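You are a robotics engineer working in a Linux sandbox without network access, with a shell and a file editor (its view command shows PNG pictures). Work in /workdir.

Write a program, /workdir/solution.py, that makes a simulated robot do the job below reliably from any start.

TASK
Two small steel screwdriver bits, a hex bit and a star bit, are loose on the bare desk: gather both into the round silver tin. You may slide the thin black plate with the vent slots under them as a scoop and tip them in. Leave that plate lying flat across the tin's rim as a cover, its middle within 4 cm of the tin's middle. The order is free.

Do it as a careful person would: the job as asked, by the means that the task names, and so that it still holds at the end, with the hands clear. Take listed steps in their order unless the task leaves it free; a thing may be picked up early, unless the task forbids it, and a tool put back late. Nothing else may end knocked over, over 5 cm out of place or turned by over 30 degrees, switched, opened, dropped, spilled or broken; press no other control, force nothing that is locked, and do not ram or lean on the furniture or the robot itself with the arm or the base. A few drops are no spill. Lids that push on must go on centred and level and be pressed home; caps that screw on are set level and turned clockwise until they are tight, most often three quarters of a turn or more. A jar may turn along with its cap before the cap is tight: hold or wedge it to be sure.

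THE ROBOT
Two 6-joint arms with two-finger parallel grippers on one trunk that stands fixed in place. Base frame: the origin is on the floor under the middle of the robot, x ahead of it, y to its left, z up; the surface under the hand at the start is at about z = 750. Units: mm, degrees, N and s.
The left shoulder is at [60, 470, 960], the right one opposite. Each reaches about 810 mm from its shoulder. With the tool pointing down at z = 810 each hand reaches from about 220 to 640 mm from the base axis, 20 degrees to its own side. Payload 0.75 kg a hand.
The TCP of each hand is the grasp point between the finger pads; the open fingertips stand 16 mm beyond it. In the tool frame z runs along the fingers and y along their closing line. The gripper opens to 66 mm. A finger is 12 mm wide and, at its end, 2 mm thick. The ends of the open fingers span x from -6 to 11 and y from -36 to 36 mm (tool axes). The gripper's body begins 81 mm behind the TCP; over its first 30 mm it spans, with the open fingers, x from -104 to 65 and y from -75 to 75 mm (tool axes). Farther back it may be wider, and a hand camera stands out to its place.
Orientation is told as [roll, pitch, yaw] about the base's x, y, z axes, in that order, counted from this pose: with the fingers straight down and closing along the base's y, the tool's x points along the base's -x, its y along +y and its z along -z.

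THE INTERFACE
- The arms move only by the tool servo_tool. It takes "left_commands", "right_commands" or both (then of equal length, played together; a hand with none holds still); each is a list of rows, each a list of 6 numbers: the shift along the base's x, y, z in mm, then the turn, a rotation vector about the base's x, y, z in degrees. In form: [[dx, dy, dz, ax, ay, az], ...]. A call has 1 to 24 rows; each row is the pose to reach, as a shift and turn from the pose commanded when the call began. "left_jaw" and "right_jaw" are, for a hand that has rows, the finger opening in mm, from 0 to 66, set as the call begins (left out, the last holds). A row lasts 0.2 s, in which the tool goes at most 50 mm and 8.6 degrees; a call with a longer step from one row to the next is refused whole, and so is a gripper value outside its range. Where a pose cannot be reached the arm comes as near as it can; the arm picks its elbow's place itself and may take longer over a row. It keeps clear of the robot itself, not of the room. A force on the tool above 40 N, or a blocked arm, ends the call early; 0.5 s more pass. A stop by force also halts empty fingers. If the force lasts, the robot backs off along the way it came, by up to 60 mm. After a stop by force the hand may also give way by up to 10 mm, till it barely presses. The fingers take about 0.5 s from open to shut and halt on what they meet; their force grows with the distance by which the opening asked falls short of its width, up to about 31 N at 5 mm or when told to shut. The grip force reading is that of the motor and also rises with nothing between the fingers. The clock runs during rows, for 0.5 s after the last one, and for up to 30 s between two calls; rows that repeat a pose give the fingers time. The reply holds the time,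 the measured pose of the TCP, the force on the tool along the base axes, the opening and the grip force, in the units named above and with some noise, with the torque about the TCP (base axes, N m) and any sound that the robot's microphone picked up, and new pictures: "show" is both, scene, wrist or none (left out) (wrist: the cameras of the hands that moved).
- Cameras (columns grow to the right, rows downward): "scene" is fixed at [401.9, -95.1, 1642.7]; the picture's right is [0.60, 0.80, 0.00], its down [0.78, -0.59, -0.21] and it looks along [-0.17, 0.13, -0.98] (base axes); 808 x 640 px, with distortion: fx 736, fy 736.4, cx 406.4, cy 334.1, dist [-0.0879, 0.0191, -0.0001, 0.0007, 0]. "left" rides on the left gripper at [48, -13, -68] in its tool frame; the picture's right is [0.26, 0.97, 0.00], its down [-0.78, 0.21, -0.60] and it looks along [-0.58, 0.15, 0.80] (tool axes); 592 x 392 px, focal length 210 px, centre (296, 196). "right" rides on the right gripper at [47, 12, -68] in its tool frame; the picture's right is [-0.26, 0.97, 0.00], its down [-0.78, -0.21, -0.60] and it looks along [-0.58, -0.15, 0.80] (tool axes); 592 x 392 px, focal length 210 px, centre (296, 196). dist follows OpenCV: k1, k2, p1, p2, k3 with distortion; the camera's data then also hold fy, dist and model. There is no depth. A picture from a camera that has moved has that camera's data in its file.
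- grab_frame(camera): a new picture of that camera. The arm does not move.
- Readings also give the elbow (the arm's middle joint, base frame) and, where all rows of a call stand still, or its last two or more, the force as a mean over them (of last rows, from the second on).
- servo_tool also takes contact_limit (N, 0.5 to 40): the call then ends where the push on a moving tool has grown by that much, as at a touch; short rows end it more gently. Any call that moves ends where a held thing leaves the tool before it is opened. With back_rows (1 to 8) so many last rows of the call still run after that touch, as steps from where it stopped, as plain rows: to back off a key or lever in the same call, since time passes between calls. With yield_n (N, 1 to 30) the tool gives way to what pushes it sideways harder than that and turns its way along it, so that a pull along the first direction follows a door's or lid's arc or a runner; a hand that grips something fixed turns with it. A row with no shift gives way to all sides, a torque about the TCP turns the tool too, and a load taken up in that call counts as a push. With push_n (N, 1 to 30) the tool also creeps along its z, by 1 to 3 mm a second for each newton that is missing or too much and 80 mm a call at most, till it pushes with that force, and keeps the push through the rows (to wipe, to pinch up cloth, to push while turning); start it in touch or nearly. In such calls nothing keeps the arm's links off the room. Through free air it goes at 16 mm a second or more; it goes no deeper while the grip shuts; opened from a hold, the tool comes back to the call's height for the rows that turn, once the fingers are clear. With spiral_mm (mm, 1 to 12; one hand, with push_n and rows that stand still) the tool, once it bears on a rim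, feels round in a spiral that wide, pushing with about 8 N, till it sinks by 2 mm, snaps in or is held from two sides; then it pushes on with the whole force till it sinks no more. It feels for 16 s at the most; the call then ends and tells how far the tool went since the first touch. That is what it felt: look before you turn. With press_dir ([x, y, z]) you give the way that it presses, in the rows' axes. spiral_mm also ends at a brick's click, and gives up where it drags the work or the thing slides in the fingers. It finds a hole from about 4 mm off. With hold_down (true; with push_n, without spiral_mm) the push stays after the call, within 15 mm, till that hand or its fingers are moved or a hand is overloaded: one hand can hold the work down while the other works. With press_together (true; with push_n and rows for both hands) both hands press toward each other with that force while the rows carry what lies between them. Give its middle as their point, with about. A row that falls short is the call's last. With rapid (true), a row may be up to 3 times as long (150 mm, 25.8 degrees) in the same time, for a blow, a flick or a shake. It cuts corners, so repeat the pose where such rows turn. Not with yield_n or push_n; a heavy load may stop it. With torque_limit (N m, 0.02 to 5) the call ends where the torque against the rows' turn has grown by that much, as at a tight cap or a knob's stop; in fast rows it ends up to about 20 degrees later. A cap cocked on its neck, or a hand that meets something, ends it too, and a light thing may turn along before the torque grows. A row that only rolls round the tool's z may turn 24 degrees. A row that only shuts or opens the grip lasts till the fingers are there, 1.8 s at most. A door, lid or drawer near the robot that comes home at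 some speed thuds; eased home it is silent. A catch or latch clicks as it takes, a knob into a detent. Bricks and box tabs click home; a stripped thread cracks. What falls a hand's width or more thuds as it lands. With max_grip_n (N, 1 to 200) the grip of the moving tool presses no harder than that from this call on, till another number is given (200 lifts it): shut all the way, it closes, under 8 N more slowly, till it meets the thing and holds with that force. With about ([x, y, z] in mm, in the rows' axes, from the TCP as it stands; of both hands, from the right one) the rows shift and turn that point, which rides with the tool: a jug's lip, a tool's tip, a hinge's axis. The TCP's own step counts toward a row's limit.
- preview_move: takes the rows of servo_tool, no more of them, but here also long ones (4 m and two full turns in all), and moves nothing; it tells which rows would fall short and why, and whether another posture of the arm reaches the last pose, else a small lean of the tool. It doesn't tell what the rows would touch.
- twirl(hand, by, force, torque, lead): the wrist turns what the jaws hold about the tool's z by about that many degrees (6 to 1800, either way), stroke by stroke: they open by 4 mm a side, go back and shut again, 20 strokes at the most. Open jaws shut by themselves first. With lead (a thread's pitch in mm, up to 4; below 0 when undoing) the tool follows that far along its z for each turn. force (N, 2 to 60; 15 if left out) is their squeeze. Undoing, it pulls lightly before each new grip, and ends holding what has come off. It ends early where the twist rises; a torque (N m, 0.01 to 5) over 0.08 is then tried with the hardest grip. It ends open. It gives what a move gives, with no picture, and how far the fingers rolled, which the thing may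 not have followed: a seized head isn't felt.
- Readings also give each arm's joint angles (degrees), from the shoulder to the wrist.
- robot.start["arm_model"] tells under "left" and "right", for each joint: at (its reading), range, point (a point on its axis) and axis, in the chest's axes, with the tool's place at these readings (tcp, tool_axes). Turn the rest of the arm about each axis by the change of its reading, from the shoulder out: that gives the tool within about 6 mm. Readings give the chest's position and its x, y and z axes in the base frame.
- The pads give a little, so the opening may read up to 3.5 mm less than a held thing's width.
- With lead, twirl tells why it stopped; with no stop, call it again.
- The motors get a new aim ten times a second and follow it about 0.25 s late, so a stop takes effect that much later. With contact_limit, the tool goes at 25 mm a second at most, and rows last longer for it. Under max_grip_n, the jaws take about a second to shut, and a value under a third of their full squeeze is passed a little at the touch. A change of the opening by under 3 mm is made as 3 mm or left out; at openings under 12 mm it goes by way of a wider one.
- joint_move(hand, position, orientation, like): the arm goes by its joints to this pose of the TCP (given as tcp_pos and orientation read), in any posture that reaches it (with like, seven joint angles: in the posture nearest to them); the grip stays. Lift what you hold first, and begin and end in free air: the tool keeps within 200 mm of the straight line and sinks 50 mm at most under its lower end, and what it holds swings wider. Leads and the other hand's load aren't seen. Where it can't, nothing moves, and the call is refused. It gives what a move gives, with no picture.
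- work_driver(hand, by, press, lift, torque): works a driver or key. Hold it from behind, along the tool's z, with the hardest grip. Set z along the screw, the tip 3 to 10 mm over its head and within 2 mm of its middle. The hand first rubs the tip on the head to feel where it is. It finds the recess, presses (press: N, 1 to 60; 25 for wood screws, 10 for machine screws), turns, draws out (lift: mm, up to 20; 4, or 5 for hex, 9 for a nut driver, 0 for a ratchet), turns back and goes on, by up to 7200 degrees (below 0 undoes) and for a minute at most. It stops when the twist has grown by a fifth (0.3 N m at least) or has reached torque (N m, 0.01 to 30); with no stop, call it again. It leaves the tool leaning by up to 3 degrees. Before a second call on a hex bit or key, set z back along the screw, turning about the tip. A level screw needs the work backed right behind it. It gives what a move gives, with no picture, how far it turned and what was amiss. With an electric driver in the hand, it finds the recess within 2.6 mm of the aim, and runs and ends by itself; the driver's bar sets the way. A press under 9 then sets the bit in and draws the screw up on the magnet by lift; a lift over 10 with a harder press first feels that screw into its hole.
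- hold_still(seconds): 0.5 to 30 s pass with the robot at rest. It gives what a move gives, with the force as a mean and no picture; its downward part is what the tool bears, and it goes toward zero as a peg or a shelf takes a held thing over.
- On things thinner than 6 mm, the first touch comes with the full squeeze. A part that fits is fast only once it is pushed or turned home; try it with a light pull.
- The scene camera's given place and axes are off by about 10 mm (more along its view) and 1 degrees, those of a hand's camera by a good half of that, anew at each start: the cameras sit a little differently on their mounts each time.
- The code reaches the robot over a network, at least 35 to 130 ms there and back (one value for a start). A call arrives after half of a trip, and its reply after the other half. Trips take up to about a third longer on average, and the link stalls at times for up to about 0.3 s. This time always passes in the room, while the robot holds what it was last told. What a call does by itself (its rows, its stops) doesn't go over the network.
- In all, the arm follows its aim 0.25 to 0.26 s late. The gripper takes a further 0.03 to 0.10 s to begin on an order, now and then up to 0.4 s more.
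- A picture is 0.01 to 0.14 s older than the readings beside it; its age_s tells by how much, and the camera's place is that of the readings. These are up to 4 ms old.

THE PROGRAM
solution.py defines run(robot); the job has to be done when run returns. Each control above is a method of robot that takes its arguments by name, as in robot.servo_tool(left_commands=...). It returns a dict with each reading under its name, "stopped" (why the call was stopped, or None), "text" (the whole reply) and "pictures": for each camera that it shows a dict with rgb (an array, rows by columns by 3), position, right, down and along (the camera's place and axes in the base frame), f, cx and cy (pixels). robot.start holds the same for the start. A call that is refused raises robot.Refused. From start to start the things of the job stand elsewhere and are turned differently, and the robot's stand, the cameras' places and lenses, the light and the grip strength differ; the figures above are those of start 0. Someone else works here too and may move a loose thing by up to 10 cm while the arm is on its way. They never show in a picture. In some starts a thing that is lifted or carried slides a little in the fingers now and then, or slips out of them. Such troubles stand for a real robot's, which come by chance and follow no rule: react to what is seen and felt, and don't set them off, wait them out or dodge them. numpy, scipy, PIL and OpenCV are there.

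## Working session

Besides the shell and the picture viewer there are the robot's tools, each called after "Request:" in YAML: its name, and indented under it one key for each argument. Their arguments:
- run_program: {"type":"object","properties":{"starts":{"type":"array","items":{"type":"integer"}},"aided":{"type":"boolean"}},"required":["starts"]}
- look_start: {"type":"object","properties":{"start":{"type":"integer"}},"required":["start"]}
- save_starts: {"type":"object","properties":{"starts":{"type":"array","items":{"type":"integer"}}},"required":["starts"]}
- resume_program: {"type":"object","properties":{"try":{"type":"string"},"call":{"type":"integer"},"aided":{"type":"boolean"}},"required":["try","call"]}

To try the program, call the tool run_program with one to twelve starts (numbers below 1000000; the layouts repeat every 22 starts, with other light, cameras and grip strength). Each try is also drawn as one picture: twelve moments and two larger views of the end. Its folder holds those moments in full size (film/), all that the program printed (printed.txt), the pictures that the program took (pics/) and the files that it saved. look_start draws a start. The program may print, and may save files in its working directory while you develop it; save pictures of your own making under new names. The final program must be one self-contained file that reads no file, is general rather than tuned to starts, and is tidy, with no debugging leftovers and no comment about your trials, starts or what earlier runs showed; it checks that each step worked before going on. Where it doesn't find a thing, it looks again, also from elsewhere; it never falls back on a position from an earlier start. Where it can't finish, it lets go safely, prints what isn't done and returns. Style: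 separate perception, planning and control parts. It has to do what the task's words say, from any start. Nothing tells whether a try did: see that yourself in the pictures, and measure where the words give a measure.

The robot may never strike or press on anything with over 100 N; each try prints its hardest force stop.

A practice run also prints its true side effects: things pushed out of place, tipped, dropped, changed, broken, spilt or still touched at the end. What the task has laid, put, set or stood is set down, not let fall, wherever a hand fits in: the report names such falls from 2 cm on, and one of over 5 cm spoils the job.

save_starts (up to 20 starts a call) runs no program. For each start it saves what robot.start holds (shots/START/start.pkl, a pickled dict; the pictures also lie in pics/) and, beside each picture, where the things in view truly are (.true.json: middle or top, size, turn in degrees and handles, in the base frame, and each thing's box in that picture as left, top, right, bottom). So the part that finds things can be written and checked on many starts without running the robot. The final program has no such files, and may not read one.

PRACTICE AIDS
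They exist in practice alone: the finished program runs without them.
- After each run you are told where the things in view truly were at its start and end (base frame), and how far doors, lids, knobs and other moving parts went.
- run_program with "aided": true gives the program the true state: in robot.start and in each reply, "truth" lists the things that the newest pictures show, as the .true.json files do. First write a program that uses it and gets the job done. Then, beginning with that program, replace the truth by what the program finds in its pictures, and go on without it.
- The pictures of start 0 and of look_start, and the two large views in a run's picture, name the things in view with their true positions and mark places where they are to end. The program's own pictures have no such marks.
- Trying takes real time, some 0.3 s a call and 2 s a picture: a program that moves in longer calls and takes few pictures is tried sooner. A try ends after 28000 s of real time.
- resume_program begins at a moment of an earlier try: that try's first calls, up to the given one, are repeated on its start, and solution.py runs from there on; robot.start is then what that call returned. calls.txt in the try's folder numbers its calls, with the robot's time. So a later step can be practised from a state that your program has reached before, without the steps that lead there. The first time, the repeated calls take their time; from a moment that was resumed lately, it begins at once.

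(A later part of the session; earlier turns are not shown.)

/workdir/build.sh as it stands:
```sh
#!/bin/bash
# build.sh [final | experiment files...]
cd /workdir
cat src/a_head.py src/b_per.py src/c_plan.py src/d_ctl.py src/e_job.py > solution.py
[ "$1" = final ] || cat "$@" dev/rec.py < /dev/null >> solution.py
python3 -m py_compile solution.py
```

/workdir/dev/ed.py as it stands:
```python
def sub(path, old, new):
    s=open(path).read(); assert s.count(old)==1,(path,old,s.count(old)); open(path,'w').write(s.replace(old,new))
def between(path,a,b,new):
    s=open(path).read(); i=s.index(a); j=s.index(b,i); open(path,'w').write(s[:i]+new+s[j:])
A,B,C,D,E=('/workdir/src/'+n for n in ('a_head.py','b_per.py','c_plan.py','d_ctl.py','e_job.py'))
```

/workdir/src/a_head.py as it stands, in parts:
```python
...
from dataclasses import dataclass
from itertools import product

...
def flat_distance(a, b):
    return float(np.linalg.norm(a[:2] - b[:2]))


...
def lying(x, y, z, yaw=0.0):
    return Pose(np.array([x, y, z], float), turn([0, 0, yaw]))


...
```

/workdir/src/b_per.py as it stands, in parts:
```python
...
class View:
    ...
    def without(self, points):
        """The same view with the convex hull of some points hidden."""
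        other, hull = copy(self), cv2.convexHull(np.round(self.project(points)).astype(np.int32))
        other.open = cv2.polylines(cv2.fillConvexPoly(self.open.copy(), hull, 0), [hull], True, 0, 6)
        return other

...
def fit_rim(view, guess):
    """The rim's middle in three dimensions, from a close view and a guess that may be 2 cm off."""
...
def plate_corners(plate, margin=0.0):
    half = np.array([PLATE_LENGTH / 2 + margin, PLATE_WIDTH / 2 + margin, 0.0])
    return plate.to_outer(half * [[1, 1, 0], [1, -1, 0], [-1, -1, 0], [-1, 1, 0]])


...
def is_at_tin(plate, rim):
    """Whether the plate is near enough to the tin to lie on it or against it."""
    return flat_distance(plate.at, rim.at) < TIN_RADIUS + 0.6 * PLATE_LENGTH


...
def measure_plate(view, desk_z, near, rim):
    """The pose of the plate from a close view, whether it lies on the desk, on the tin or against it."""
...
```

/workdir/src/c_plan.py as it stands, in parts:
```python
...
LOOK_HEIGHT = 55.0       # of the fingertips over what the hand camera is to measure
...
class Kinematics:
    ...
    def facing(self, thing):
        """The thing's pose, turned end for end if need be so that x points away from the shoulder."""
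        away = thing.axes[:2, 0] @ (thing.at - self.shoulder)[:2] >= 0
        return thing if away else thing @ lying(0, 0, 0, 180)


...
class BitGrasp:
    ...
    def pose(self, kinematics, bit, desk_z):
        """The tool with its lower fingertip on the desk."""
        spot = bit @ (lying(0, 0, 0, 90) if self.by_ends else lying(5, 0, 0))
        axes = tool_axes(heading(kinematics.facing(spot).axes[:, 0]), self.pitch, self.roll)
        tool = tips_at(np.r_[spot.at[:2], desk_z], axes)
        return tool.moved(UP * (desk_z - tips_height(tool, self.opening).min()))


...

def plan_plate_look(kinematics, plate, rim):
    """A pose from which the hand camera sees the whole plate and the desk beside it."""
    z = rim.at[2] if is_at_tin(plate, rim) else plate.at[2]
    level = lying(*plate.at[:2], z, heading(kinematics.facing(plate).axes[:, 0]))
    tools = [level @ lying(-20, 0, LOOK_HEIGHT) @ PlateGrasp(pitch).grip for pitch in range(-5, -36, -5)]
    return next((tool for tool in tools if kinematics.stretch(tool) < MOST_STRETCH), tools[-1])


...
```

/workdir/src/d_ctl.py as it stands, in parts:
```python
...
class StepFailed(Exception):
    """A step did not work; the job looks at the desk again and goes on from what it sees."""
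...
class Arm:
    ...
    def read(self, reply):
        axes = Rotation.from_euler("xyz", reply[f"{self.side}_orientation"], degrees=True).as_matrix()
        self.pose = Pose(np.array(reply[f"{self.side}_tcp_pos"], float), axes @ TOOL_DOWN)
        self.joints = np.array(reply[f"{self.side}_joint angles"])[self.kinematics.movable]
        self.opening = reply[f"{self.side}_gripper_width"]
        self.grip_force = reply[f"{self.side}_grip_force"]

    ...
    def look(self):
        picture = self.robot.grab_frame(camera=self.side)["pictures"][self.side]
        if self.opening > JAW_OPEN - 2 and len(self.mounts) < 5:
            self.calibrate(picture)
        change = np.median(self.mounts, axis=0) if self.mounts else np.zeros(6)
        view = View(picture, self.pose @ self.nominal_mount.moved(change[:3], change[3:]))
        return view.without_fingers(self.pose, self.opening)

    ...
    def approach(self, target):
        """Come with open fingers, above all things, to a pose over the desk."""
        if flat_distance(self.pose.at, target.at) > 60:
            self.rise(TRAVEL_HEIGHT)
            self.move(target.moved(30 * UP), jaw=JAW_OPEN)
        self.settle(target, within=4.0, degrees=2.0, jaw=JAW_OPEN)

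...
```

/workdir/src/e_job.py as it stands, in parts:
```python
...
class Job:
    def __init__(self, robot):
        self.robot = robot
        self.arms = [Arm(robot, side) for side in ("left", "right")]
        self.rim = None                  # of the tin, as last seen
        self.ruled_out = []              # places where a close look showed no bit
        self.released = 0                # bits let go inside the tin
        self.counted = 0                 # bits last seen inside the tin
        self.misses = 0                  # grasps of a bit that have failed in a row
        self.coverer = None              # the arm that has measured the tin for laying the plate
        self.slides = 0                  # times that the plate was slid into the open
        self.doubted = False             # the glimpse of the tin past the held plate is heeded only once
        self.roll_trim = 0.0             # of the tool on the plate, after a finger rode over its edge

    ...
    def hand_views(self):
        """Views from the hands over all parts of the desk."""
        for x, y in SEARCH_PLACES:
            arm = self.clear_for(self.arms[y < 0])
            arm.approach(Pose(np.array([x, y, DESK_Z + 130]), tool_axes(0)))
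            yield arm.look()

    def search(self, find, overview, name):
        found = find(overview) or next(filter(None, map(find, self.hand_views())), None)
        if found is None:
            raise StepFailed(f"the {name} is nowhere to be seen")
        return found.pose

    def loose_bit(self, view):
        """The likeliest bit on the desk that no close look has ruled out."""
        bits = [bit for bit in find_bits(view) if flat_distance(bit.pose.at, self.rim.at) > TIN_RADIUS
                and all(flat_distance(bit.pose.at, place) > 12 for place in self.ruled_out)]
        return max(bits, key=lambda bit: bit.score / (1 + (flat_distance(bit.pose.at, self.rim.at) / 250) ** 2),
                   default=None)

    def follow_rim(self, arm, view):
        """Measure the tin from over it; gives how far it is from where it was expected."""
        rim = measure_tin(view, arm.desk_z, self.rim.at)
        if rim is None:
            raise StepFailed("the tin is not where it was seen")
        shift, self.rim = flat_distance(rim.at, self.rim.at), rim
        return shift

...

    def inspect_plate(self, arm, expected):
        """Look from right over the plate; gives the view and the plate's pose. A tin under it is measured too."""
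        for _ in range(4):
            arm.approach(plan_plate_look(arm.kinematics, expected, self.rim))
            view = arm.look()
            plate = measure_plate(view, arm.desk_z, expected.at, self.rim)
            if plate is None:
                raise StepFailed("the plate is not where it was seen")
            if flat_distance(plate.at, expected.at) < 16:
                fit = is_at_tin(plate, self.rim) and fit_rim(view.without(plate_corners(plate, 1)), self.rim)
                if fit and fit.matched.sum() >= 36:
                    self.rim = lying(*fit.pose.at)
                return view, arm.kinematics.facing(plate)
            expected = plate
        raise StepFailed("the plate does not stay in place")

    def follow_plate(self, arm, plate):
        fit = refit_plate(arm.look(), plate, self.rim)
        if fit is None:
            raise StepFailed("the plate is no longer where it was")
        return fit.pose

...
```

```bash
cd /workdir; cat > /tmp/e.py <<'EOF'
exec(open('dev/ed.py').read())
between(E,'    def search(','    def loose_bit(',
'''    def search(self, find, overview, name):
        """Find a thing in the overview, else from the hands; the other way round after a false sighting."""
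        views = chain(self.hand_views(), [overview]) if name in self.misled else chain([overview], self.hand_views())
        found = next(filter(None, map(find, views)), None)
        if found is None:
            raise StepFailed(f"the {name} is nowhere to be seen")
        return found.pose

    def not_there(self, name):
        self.misled ^= {name}
        return StepFailed(f"the {name} is not where it was seen")

''')
sub(E,'''            raise StepFailed("the tin is not where it was seen")''','''            raise self.not_there("tin")''')
sub(E,'''        self.released = 0 ''','''        self.misled = set()              # things that a close look did not find where the overview showed them
        self.released = 0 ''')
between(E,'    def inspect_plate(','    def follow_plate(',
'''    def look_at_plate(self, arm, expected):
        for height in (LOOK_HEIGHT, LOOK_HEIGHT + 45):
            arm.approach(plan_plate_look(arm.kinematics, expected, self.rim, height))
            view = arm.look()
            plate = measure_plate(view, arm.desk_z, expected.at, self.rim)
            if plate is not None:
                return view, arm.kinematics.facing(plate)
        raise self.not_there("plate")

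    def inspect_plate(self, arm, expected):
        """Look from right over the plate; gives the view and the plate's pose. A tin under it is measured too."""
        for _ in range(4):
            view, plate = self.look_at_plate(arm, expected)
            if flat_distance(plate.at, expected.at) < 16:
                fit = is_at_tin(plate, self.rim) and fit_rim(view.without(plate_corners(plate, 1)), self.rim)
                if fit and fit.matched.sum() >= 36:
                    self.rim = lying(*fit.pose.at)
                return view, plate
            expected = plate
        raise StepFailed("the plate does not stay in place")

''')
sub(C,'def plan_plate_look(kinematics, plate, rim):','def plan_plate_look(kinematics, plate, rim, height):')
sub(C,'lying(-20, 0, LOOK_HEIGHT)','lying(-20, 0, height)')
sub(A,'from itertools import product','from itertools import chain, product')
EOF
python3 /tmp/e.py; ./build.sh dev/drop.py
cat > dev/sum.sh <<'EOF'
#!/bin/bash
for d in /workdir/runs/$1_*; do echo "== $(basename $d): $(sed -E 's/Trying again: //; s/; the commanded.*//; s/the (left|right) arm was stopped: stopped in row [0-9]+ \((left|right) hand\): //' $d/printed.txt | uniq -c | tr -s ' ' | tr '\n' ';')"; done
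EOF
chmod +x dev/sum.sh
```

```text
(no output)
```

Request:
run_program:
  starts: [3,12,10,16,17,20]
  aided: true

```text
start 3: the program ran to its end; ended at 206 s after 151 calls; force stops 0; side effects: none; picture: runs/015_start3/film.png
truly, at the start (base frame, mm): hex bit middle [446.0, -140.0, 752.0], turned -90.0 degrees; screw tin middle [338.0, -22.0, 764.0], turned 91.0 degrees; star bit middle [416.0, 50.0, 752.0], turned -90.0 degrees; memory cover middle [350.0, 130.0, 751.0], turned -90.0 degrees; stickered netbook right touchpad button middle [459.0, 181.0, 775.0], slid to -0.0 (shut 0.0, open 1.0); rubber pad middle [326.0, 6.0, 753.0], turned 176.0 degrees; stickered netbook left touchpad button middle [452.0, 221.0, 775.0], slid to -0.0 (shut 0.0, open 1.0); stickered netbook lid middle [548.0, 218.0, 782.0], turned to -0.0 degrees (shut 0.0, open 115.0); stickered netbook top cover middle [543.0, 217.0, 765.0], turned -80.0 degrees; stickered netbook middle [555.0, 219.0, 762.0], turned -80.0 degrees; plain netbook right touchpad button middle [304.0, 393.0, 775.0], slid to -0.0 (shut 0.0, open 1.0); dusting brush middle [418.0, -231.0, 756.0], turned 23.0 degrees; toothbrush middle [442.0, -283.0, 756.0], turned 21.0 degrees; plain netbook left touchpad button middle [285.0, 428.0, 775.0], slid to -0.0 (shut 0.0, open 1.0); plain netbook top cover middle [365.0, 449.0, 765.0], turned -61.0 degrees; plain netbook middle [370.0, 452.0, 761.0], turned -61.0 degrees
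truly, at the end (base frame, mm): hex bit middle [446.0, -140.0, 752.0], turned -90.0 degrees; screw tin middle [338.0, -22.0, 764.0], turned 91.0 degrees; star bit middle [416.0, 50.0, 752.0], turned -90.0 degrees; memory cover middle [336.0, -21.0, 778.0], turned -91.0 degrees; plain netbook left touchpad button middle [285.0, 428.0, 775.0], slid to -0.0 (shut 0.0, open 1.0); plain netbook right touchpad button middle [304.0, 393.0, 775.0], slid to -0.0 (shut 0.0, open 1.0); plain netbook top cover middle [365.0, 449.0, 765.0], turned -61.0 degrees; plain netbook middle [370.0, 452.0, 761.0], turned -61.0 degrees; spare netbook keyboard middle [385.0, -530.0, 752.0], turned -86.0 degrees; toothbrush middle [442.0, -283.0, 756.0], turned 21.0 degrees; plain netbook power button middle [478.0, 389.0, 776.0], slid to -0.0 (shut 0.0, open 1.0); plain netbook lid middle [498.0, 522.0, 843.0], turned to 134.3 degrees (shut 0.0, open 115.0); stickered netbook left touchpad button middle [452.0, 221.0, 775.0], slid to -0.0 (shut 0.0, open 1.0); dusting brush middle [418.0, -231.0, 756.0], turned 23.0 degrees; stickered netbook right touchpad button middle [459.0, 181.0, 775.0], slid to -0.0 (shut 0.0, open 1.0); long flat screwdriver middle [484.0, -316.0, 763.0], turned 30.0 degrees
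truly, parts that move: stickered netbook right touchpad button slides from 0 (shut) to 1 (open) mm: -0 at the start, -0 to -0 on the way, -0 at the end; stickered netbook left touchpad button slides from 0 (shut) to 1 (open) mm: -0 at the start, -0 to -0 on the way, -0 at the end; stickered netbook lid turns from 0 (shut) to 115 (open) degrees: -0 at the start, -0 to -0 on the way, -0 at the end; plain netbook right touchpad button slides from 0 (shut) to 1 (open) mm: -0 at the start, -0 to -0 on the way, -0 at the end; plain netbook left touchpad button slides from 0 (shut) to 1 (open) mm: -0 at the start, -0 to -0 on the way, -0 at the end; plain netbook lid turns from 0 (shut) to 115 (open) degrees: 134.3 at the start, 134.3 to 134.3 on the way, 134.3 at the end; plain netbook power button slides from 0 (shut) to 1 (open) mm: -0 at the start, -0 to -0 on the way, -0 at the end
Trying again: the left arm was stopped: stopped in row 5 (left hand): the held thing left the tool; the commanded pose is now the measured one.
Trying again: dropped on purpose.
Trying again: the plate is no longer where it was.
Trying again: the left arm was stopped: stopped in row 5 (left hand): the held thing left the tool; the commanded pose is now the measured one.

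start 12: the program ran to its end; ended at 354 s after 310 calls; force stops 3, the hardest at 54 N; side effects: none; picture: runs/015_start12/film.png
truly, at the start (base frame, mm): hex bit middle [446.0, -140.0, 752.0], turned -90.0 degrees; screw tin middle [398.0, -23.0, 764.0], turned -127.0 degrees; star bit middle [416.0, 50.0, 752.0], turned -90.0 degrees; memory cover middle [350.0, 130.0, 751.0], turned -90.0 degrees; dusting brush middle [418.0, -231.0, 756.0], turned 23.0 degrees; toothbrush middle [442.0, -283.0, 756.0], turned 21.0 degrees; stickered netbook right touchpad button middle [459.0, 181.0, 775.0], slid to -0.0 (shut 0.0, open 1.0); stickered netbook left touchpad button middle [452.0, 221.0, 775.0], slid to -0.0 (shut 0.0, open 1.0); long flat screwdriver middle [484.0, -316.0, 763.0], turned 30.0 degrees; stickered netbook lid middle [548.0, 218.0, 782.0], turned to -0.0 degrees (shut 0.0, open 115.0); stickered netbook top cover middle [543.0, 217.0, 765.0], turned -80.0 degrees; plain netbook right touchpad button middle [304.0, 393.0, 775.0], slid to -0.0 (shut 0.0, open 1.0); stickered netbook middle [555.0, 219.0, 762.0], turned -80.0 degrees; charging plug middle [636.0, -210.0, 756.0], turned 8.0 degrees; plain netbook left touchpad button middle [285.0, 428.0, 775.0], slid to -0.0 (shut 0.0, open 1.0)
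truly, at the end (base frame, mm): hex bit middle [446.0, -140.0, 752.0], turned -90.0 degrees; screw tin middle [398.0, -23.0, 764.0], turned -127.0 degrees; star bit middle [426.0, -47.0, 781.0], turned -79.0 degrees; memory cover middle [398.0, -26.0, 778.0], turned -74.0 degrees; plain netbook left touchpad button middle [285.0, 428.0, 775.0], slid to -0.0 (shut 0.0, open 1.0); plain netbook right touchpad button middle [304.0, 393.0, 775.0], slid to -0.0 (shut 0.0, open 1.0); plain netbook top cover middle [365.0, 449.0, 765.0], turned -61.0 degrees; plain netbook middle [370.0, 452.0, 761.0], turned -61.0 degrees; spare netbook keyboard middle [385.0, -530.0, 752.0], turned -86.0 degrees; plain netbook power button middle [478.0, 389.0, 776.0], slid to -0.0 (shut 0.0, open 1.0); plain netbook lid middle [498.0, 522.0, 843.0], turned to 134.3 degrees (shut 0.0, open 115.0); toothbrush middle [442.0, -283.0, 756.0], turned 21.0 degrees; dusting brush middle [418.0, -231.0, 756.0], turned 23.0 degrees; long flat screwdriver middle [484.0, -316.0, 763.0], turned 30.0 degrees; stickered netbook lid middle [548.0, 218.0, 782.0], turned to -0.0 degrees (shut 0.0, open 115.0); stickered netbook top cover middle [543.0, 217.0, 765.0], turned -80.0 degrees
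truly, parts that move: stickered netbook right touchpad button slides from 0 (shut) to 1 (open) mm: -0 at the start, -0 to -0 on the way, -0 at the end; stickered netbook left touchpad button slides from 0 (shut) to 1 (open) mm: -0 at the start, -0 to -0 on the way, -0 at the end; stickered netbook lid turns from 0 (shut) to 115 (open) degrees: -0 at the start, -0 to -0 on the way, -0 at the end; plain netbook right touchpad button slides from 0 (shut) to 1 (open) mm: -0 at the start, -0 to -0 on the way, -0 at the end; plain netbook left touchpad button slides from 0 (shut) to 1 (open) mm: -0 at the start, -0 to -0 on the way, -0 at the end; plain netbook power button slides from 0 (shut) to 1 (open) mm: -0 at the start, -0 to -0 on the way, -0 at the end; plain netbook lid turns from 0 (shut) to 115 (open) degrees: 134.3 at the start, 134.3 to 134.3 on the way, 134.3 at the end
Trying again: the left arm was stopped: stopped in row 5 (left hand): the held thing left the tool; the commanded pose is now the measured one.
Trying again: the plate is no longer where it was.
Trying again: the left arm was stopped: stopped in row 2 (left hand): the force on the tool passed its limit at 44 N (the readings are from after the stop); the commanded pose is now the measured one.
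Trying again: the left arm was stopped: stopped in row 3 (left hand): the force on the tool passed its limit at 54 N (the readings are from after the stop); the commanded pose is now the measured one.
Trying again: the plate is no longer where it was.
Trying again: the left arm was stopped: stopped in row 3 (left hand): the force on the tool passed its limit at 43 N (the readings are from after the stop); the commanded pose is now the measured one.
Trying again: dropped on purpose.

start 10: the program ran to its end; ended at 271 s after 164 calls; force stops 0; side effects: none; picture: runs/015_start10/film.png
truly, at the start (base frame, mm): hex bit middle [446.0, -140.0, 752.0], turned -90.0 degrees; screw tin middle [385.0, -16.0, 764.0], turned 94.0 degrees; star bit middle [416.0, 50.0, 752.0], turned -90.0 degrees; memory cover middle [350.0, 130.0, 751.0], turned -90.0 degrees; dusting brush middle [418.0, -231.0, 756.0], turned 23.0 degrees; toothbrush middle [442.0, -283.0, 756.0], turned 21.0 degrees; rubber pad middle [372.0, 11.0, 753.0], turned 179.0 degrees; long flat screwdriver middle [484.0, -316.0, 763.0], turned 30.0 degrees; stickered netbook right touchpad button middle [459.0, 181.0, 775.0], slid to -0.0 (shut 0.0, open 1.0); stickered netbook left touchpad button middle [452.0, 221.0, 775.0], slid to -0.0 (shut 0.0, open 1.0); charging plug middle [636.0, -210.0, 756.0], turned 8.0 degrees; stickered netbook lid middle [548.0, 218.0, 782.0], turned to -0.0 degrees (shut 0.0, open 115.0); stickered netbook top cover middle [543.0, 217.0, 765.0], turned -80.0 degrees; stickered netbook middle [555.0, 219.0, 762.0], turned -80.0 degrees; plain netbook right touchpad button middle [304.0, 393.0, 775.0], slid to -0.0 (shut 0.0, open 1.0);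 plain netbook power button middle [478.0, 389.0, 776.0], slid to -0.0 (shut 0.0, open 1.0)
truly, at the end (base frame, mm): hex bit middle [446.0, -140.0, 752.0], turned -90.0 degrees; screw tin middle [385.0, -16.0, 764.0], turned 94.0 degrees; star bit middle [416.0, 50.0, 752.0], turned -90.0 degrees; memory cover middle [363.0, 60.0, 767.0], turned -76.0 degrees; plain netbook left touchpad button middle [285.0, 428.0, 775.0], slid to -0.0 (shut 0.0, open 1.0); plain netbook right touchpad button middle [304.0, 393.0, 775.0], slid to -0.0 (shut 0.0, open 1.0); plain netbook top cover middle [365.0, 449.0, 765.0], turned -61.0 degrees; plain netbook middle [370.0, 452.0, 761.0], turned -61.0 degrees; spare netbook keyboard middle [385.0, -530.0, 752.0], turned -86.0 degrees; plain netbook lid middle [498.0, 522.0, 843.0], turned to 134.3 degrees (shut 0.0, open 115.0); plain netbook power button middle [478.0, 389.0, 776.0], slid to -0.0 (shut 0.0, open 1.0); toothbrush middle [442.0, -283.0, 756.0], turned 21.0 degrees; stickered netbook left touchpad button middle [452.0, 221.0, 775.0], slid to -0.0 (shut 0.0, open 1.0); dusting brush middle [418.0, -231.0, 756.0], turned 23.0 degrees; stickered netbook right touchpad button middle [459.0, 181.0, 775.0], slid to -0.0 (shut 0.0, open 1.0); long flat screwdriver middle [484.0, -316.0, 763.0], turned 30.0 degrees
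truly, parts that move: stickered netbook right touchpad button slides from 0 (shut) to 1 (open) mm: -0 at the start, -0 to -0 on the way, -0 at the end; stickered netbook left touchpad button slides from 0 (shut) to 1 (open) mm: -0 at the start, -0 to -0 on the way, -0 at the end; stickered netbook lid turns from 0 (shut) to 115 (open) degrees: -0 at the start, -0 to -0 on the way, -0 at the end; plain netbook right touchpad button slides from 0 (shut) to 1 (open) mm: -0 at the start, -0 to -0 on the way, -0 at the end; plain netbook power button slides from 0 (shut) to 1 (open) mm: -0 at the start, -0 to -0 on the way, -0 at the end; plain netbook left touchpad button slides from 0 (shut) to 1 (open) mm: -0 at the start, -0 to -0 on the way, -0 at the end; plain netbook lid turns from 0 (shut) to 115 (open) degrees: 134.3 at the start, 134.3 to 134.3 on the way, 134.3 at the end
Trying again: dropped on purpose.
Trying again: the plate is no longer where it was.
Trying again: the left arm was stopped: stopped in row 6 (left hand): the held thing left the tool; the commanded pose is now the measured one.
Trying again: the plate is no longer where it was.
Trying again: the plate is no longer where it was.
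Trying again: the plate is no longer where it was.
Trying again: the plate is no longer where it was.
Trying again: the plate is no longer where it was.
Trying again: the plate is no longer where it was.
Trying again: the plate is no longer where it was.
Trying again: the plate is no longer where it was.
Trying again: the plate is no longer where it was.
Not done: the plate does not cover the tin.

start 16: the program ran to its end; ended at 89 s after 62 calls; force stops 0; side effects: none; picture: runs/015_start16/film.png
truly, at the start (base frame, mm): hex bit middle [496.0, -140.0, 752.0], turned -90.0 degrees; screw tin middle [445.0, -21.0, 764.0], turned -110.0 degrees; star bit middle [466.0, 50.0, 752.0], turned -90.0 degrees; memory cover middle [400.0, 130.0, 751.0], turned -90.0 degrees; rubber pad middle [446.0, -51.0, 753.0], turned -25.0 degrees; dusting brush middle [468.0, -231.0, 756.0], turned 23.0 degrees; toothbrush middle [492.0, -283.0, 756.0], turned 21.0 degrees; stickered netbook right touchpad button middle [509.0, 181.0, 775.0], slid to -0.0 (shut 0.0, open 1.0); stickered netbook left touchpad button middle [502.0, 221.0, 775.0], slid to -0.0 (shut 0.0, open 1.0); plain netbook right touchpad button middle [354.0, 393.0, 775.0], slid to -0.0 (shut 0.0, open 1.0); long flat screwdriver middle [534.0, -316.0, 763.0], turned 30.0 degrees; plain netbook left touchpad button middle [335.0, 428.0, 775.0], slid to -0.0 (shut 0.0, open 1.0)
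truly, at the end (base frame, mm): hex bit middle [496.0, -140.0, 752.0], turned -90.0 degrees; screw tin middle [446.0, -22.0, 764.0], turned -110.0 degrees; star bit middle [466.0, 50.0, 752.0], turned -90.0 degrees; memory cover middle [444.0, -19.0, 778.0], turned -70.0 degrees; plain netbook left touchpad button middle [335.0, 428.0, 775.0], slid to -0.0 (shut 0.0, open 1.0); plain netbook right touchpad button middle [354.0, 393.0, 775.0], slid to -0.0 (shut 0.0, open 1.0); plain netbook top cover middle [415.0, 449.0, 765.0], turned -61.0 degrees; plain netbook middle [420.0, 452.0, 761.0], turned -61.0 degrees; spare netbook keyboard middle [435.0, -530.0, 752.0], turned -86.0 degrees; toothbrush middle [492.0, -283.0, 756.0], turned 21.0 degrees; plain netbook power button middle [528.0, 389.0, 776.0], slid to -0.0 (shut 0.0, open 1.0); plain netbook lid middle [548.0, 522.0, 843.0], turned to 134.3 degrees (shut 0.0, open 115.0); stickered netbook left touchpad button middle [502.0, 221.0, 775.0], slid to -0.0 (shut 0.0, open 1.0); dusting brush middle [468.0, -231.0, 756.0], turned 23.0 degrees; stickered netbook right touchpad button middle [509.0, 181.0, 775.0], slid to -0.0 (shut 0.0, open 1.0)
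truly, parts that move: stickered netbook right touchpad button slides from 0 (shut) to 1 (open) mm: -0 at the start, -0 to -0 on the way, -0 at the end; stickered netbook left touchpad button slides from 0 (shut) to 1 (open) mm: -0 at the start, -0 to -0 on the way, -0 at the end; plain netbook right touchpad button slides from 0 (shut) to 1 (open) mm: -0 at the start, -0 to -0 on the way, -0 at the end; plain netbook left touchpad button slides from 0 (shut) to 1 (open) mm: -0 at the start, -0 to -0 on the way, -0 at the end; plain netbook power button slides from 0 (shut) to 1 (open) mm: -0 at the start, -0 to -0 on the way, -0 at the end; plain netbook lid turns from 0 (shut) to 115 (open) degrees: 134.3 at the start, 134.3 to 134.3 on the way, 134.3 at the end; stickered netbook lid turns from 0 (shut) to 115 (open) degrees: -0 at the start, -0 to -0 on the way, -0 at the end
Trying again: dropped on purpose.

start 17: the program ran to its end; ended at 110 s after 78 calls; force stops 0; side effects: none; picture: runs/015_start17/film.png
truly, at the start (base frame, mm): hex bit middle [496.0, -90.0, 752.0], turned -90.0 degrees; screw tin middle [420.0, 15.0, 764.0], turned -140.0 degrees; star bit middle [466.0, 100.0, 752.0], turned -90.0 degrees; memory cover middle [400.0, 180.0, 751.0], turned -90.0 degrees; stickered netbook left touchpad button middle [502.0, 271.0, 775.0], slid to -0.0 (shut 0.0, open 1.0); stickered netbook right touchpad button middle [509.0, 231.0, 775.0], slid to -0.0 (shut 0.0, open 1.0); stickered netbook lid middle [598.0, 268.0, 782.0], turned to -0.0 degrees (shut 0.0, open 115.0); stickered netbook top cover middle [593.0, 267.0, 765.0], turned -80.0 degrees; stickered netbook middle [605.0, 269.0, 762.0], turned -80.0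 degrees; plain netbook right touchpad button middle [354.0, 443.0, 775.0], slid to -0.0 (shut 0.0, open 1.0); rubber pad middle [405.0, -12.0, 753.0], turned -55.0 degrees; plain netbook left touchpad button middle [335.0, 478.0, 775.0], slid to -0.0 (shut 0.0, open 1.0); plain netbook top cover middle [415.0, 499.0, 765.0], turned -61.0 degrees; plain netbook middle [420.0, 502.0, 761.0], turned -61.0 degrees; dusting brush middle [468.0, -181.0, 756.0], turned 23.0 degrees; plain netbook lid middle [548.0, 572.0, 843.0], turned to 134.3 degrees (shut 0.0, open 115.0)
truly, at the end (base frame, mm): hex bit middle [496.0, -90.0, 752.0], turned -90.0 degrees; screw tin middle [420.0, 15.0, 764.0], turned -140.0 degrees; star bit middle [466.0, 100.0, 752.0], turned -90.0 degrees; memory cover middle [419.0, 10.0, 778.0], turned -13.0 degrees; plain netbook right touchpad button middle [354.0, 443.0, 775.0], slid to -0.0 (shut 0.0, open 1.0); plain netbook left touchpad button middle [335.0, 478.0, 775.0], slid to -0.0 (shut 0.0, open 1.0); plain netbook top cover middle [415.0, 499.0, 765.0], turned -61.0 degrees; plain netbook middle [420.0, 502.0, 761.0], turned -61.0 degrees; spare netbook keyboard middle [435.0, -480.0, 752.0], turned -86.0 degrees; stickered netbook left touchpad button middle [502.0, 271.0, 775.0], slid to -0.0 (shut 0.0, open 1.0); plain netbook power button middle [528.0, 439.0, 776.0], slid to -0.0 (shut 0.0, open 1.0); toothbrush middle [492.0, -233.0, 756.0], turned 21.0 degrees; stickered netbook right touchpad button middle [509.0, 231.0, 775.0], slid to -0.0 (shut 0.0, open 1.0); plain netbook lid middle [548.0, 572.0, 843.0], turned to 134.3 degrees (shut 0.0, open 115.0); dusting brush middle [468.0, -181.0, 756.0], turned 23.0 degrees
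truly, parts that move: stickered netbook left touchpad button slides from 0 (shut) to 1 (open) mm: -0 at the start, -0 to -0 on the way, -0 at the end; stickered netbook right touchpad button slides from 0 (shut) to 1 (open) mm: -0 at the start, -0 to -0 on the way, -0 at the end; stickered netbook lid turns from 0 (shut) to 115 (open) degrees: -0 at the start, -0 to -0 on the way, -0 at the end; plain netbook right touchpad button slides from 0 (shut) to 1 (open) mm: -0 at the start, -0 to -0 on the way, -0 at the end; plain netbook left touchpad button slides from 0 (shut) to 1 (open) mm: -0 at the start, -0 to -0 on the way, -0 at the end; plain netbook lid turns from 0 (shut) to 115 (open) degrees: 134.3 at the start, 134.3 to 134.3 on the way, 134.3 at the end; plain netbook power button slides from 0 (shut) to 1 (open) mm: -0 at the start, -0 to -0 on the way, -0 at the end
Trying again: dropped on purpose.

start 20: the program ran to its end; ended at 119 s after 84 calls; force stops 0; side effects: none; picture: runs/015_start20/film.png
truly, at the start (base frame, mm): hex bit middle [446.0, -190.0, 752.0], turned -90.0 degrees; screw tin middle [384.0, -70.0, 764.0], turned -107.0 degrees; star bit middle [416.0, 0.0, 752.0], turned -90.0 degrees; memory cover middle [350.0, 80.0, 751.0], turned -90.0 degrees; toothbrush middle [442.0, -333.0, 756.0], turned 21.0 degrees; dusting brush middle [418.0, -281.0, 756.0], turned 23.0 degrees; long flat screwdriver middle [484.0, -366.0, 763.0], turned 30.0 degrees; stickered netbook right touchpad button middle [459.0, 132.0, 775.0], slid to -0.0 (shut 0.0, open 1.0); stickered netbook left touchpad button middle [452.0, 171.0, 775.0], slid to -0.0 (shut 0.0, open 1.0); charging plug middle [636.0, -260.0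, 756.0], turned 8.0 degrees; stickered netbook lid middle [548.0, 168.0, 782.0], turned to -0.0 degrees (shut 0.0, open 115.0); stickered netbook top cover middle [543.0, 167.0, 765.0], turned -80.0 degrees; stickered netbook middle [555.0, 169.0, 762.0], turned -80.0 degrees; rubber pad middle [386.0, -100.0, 753.0], turned -22.0 degrees; plain netbook right touchpad button middle [304.0, 343.0, 775.0], slid to -0.0 (shut 0.0, open 1.0); voltage dial middle [773.0, -271.0, 842.0], turned to 0.0 degrees (shut 0.0, open 240.0)
truly, at the end (base frame, mm): hex bit middle [446.0, -190.0, 752.0], turned -90.0 degrees; screw tin middle [384.0, -70.0, 764.0], turned -107.0 degrees; star bit middle [416.0, 0.0, 752.0], turned -90.0 degrees; memory cover middle [388.0, -73.0, 778.0], turned 82.0 degrees; plain netbook left touchpad button middle [285.0, 378.0, 775.0], slid to -0.0 (shut 0.0, open 1.0); plain netbook right touchpad button middle [304.0, 343.0, 775.0], slid to -0.0 (shut 0.0, open 1.0); plain netbook top cover middle [365.0, 399.0, 765.0], turned -61.0 degrees; plain netbook middle [370.0, 402.0, 761.0], turned -61.0 degrees; plain netbook lid middle [498.0, 472.0, 843.0], turned to 134.3 degrees (shut 0.0, open 115.0); toothbrush middle [442.0, -333.0, 756.0], turned 21.0 degrees; plain netbook power button middle [478.0, 340.0, 776.0], slid to -0.0 (shut 0.0, open 1.0); dusting brush middle [418.0, -281.0, 756.0], turned 23.0 degrees; spare netbook keyboard middle [385.0, -580.0, 752.0], turned -86.0 degrees; stickered netbook left touchpad button middle [452.0, 171.0, 775.0], slid to -0.0 (shut 0.0, open 1.0); long flat screwdriver middle [484.0, -366.0, 763.0], turned 30.0 degrees; rubber pad middle [386.0, -100.0, 753.0], turned -22.0 degrees
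truly, parts that move: stickered netbook right touchpad button slides from 0 (shut) to 1 (open) mm: -0 at the start, -0 to -0 on the way, -0 at the end; stickered netbook left touchpad button slides from 0 (shut) to 1 (open) mm: -0 at the start, -0 to -0 on the way, -0 at the end; stickered netbook lid turns from 0 (shut) to 115 (open) degrees: -0 at the start, -0 to -0 on the way, -0 at the end; plain netbook right touchpad button slides from 0 (shut) to 1 (open) mm: -0 at the start, -0 to -0 on the way, -0 at the end; voltage dial turns from 0 (shut) to 240 (open) degrees: 0 at the start, 0 to 0 on the way, 0 at the end; plain netbook left touchpad button slides from 0 (shut) to 1 (open) mm: -0 at the start, -0 to -0 on the way, -0 at the end; plain netbook lid turns from 0 (shut) to 115 (open) degrees: 134.3 at the start, 134.3 to 134.3 on the way, 134.3 at the end; plain netbook power button slides from 0 (shut) to 1 (open) mm: -0 at the start, -0 to -0 on the way, -0 at the end
Trying again: dropped on purpose.
```

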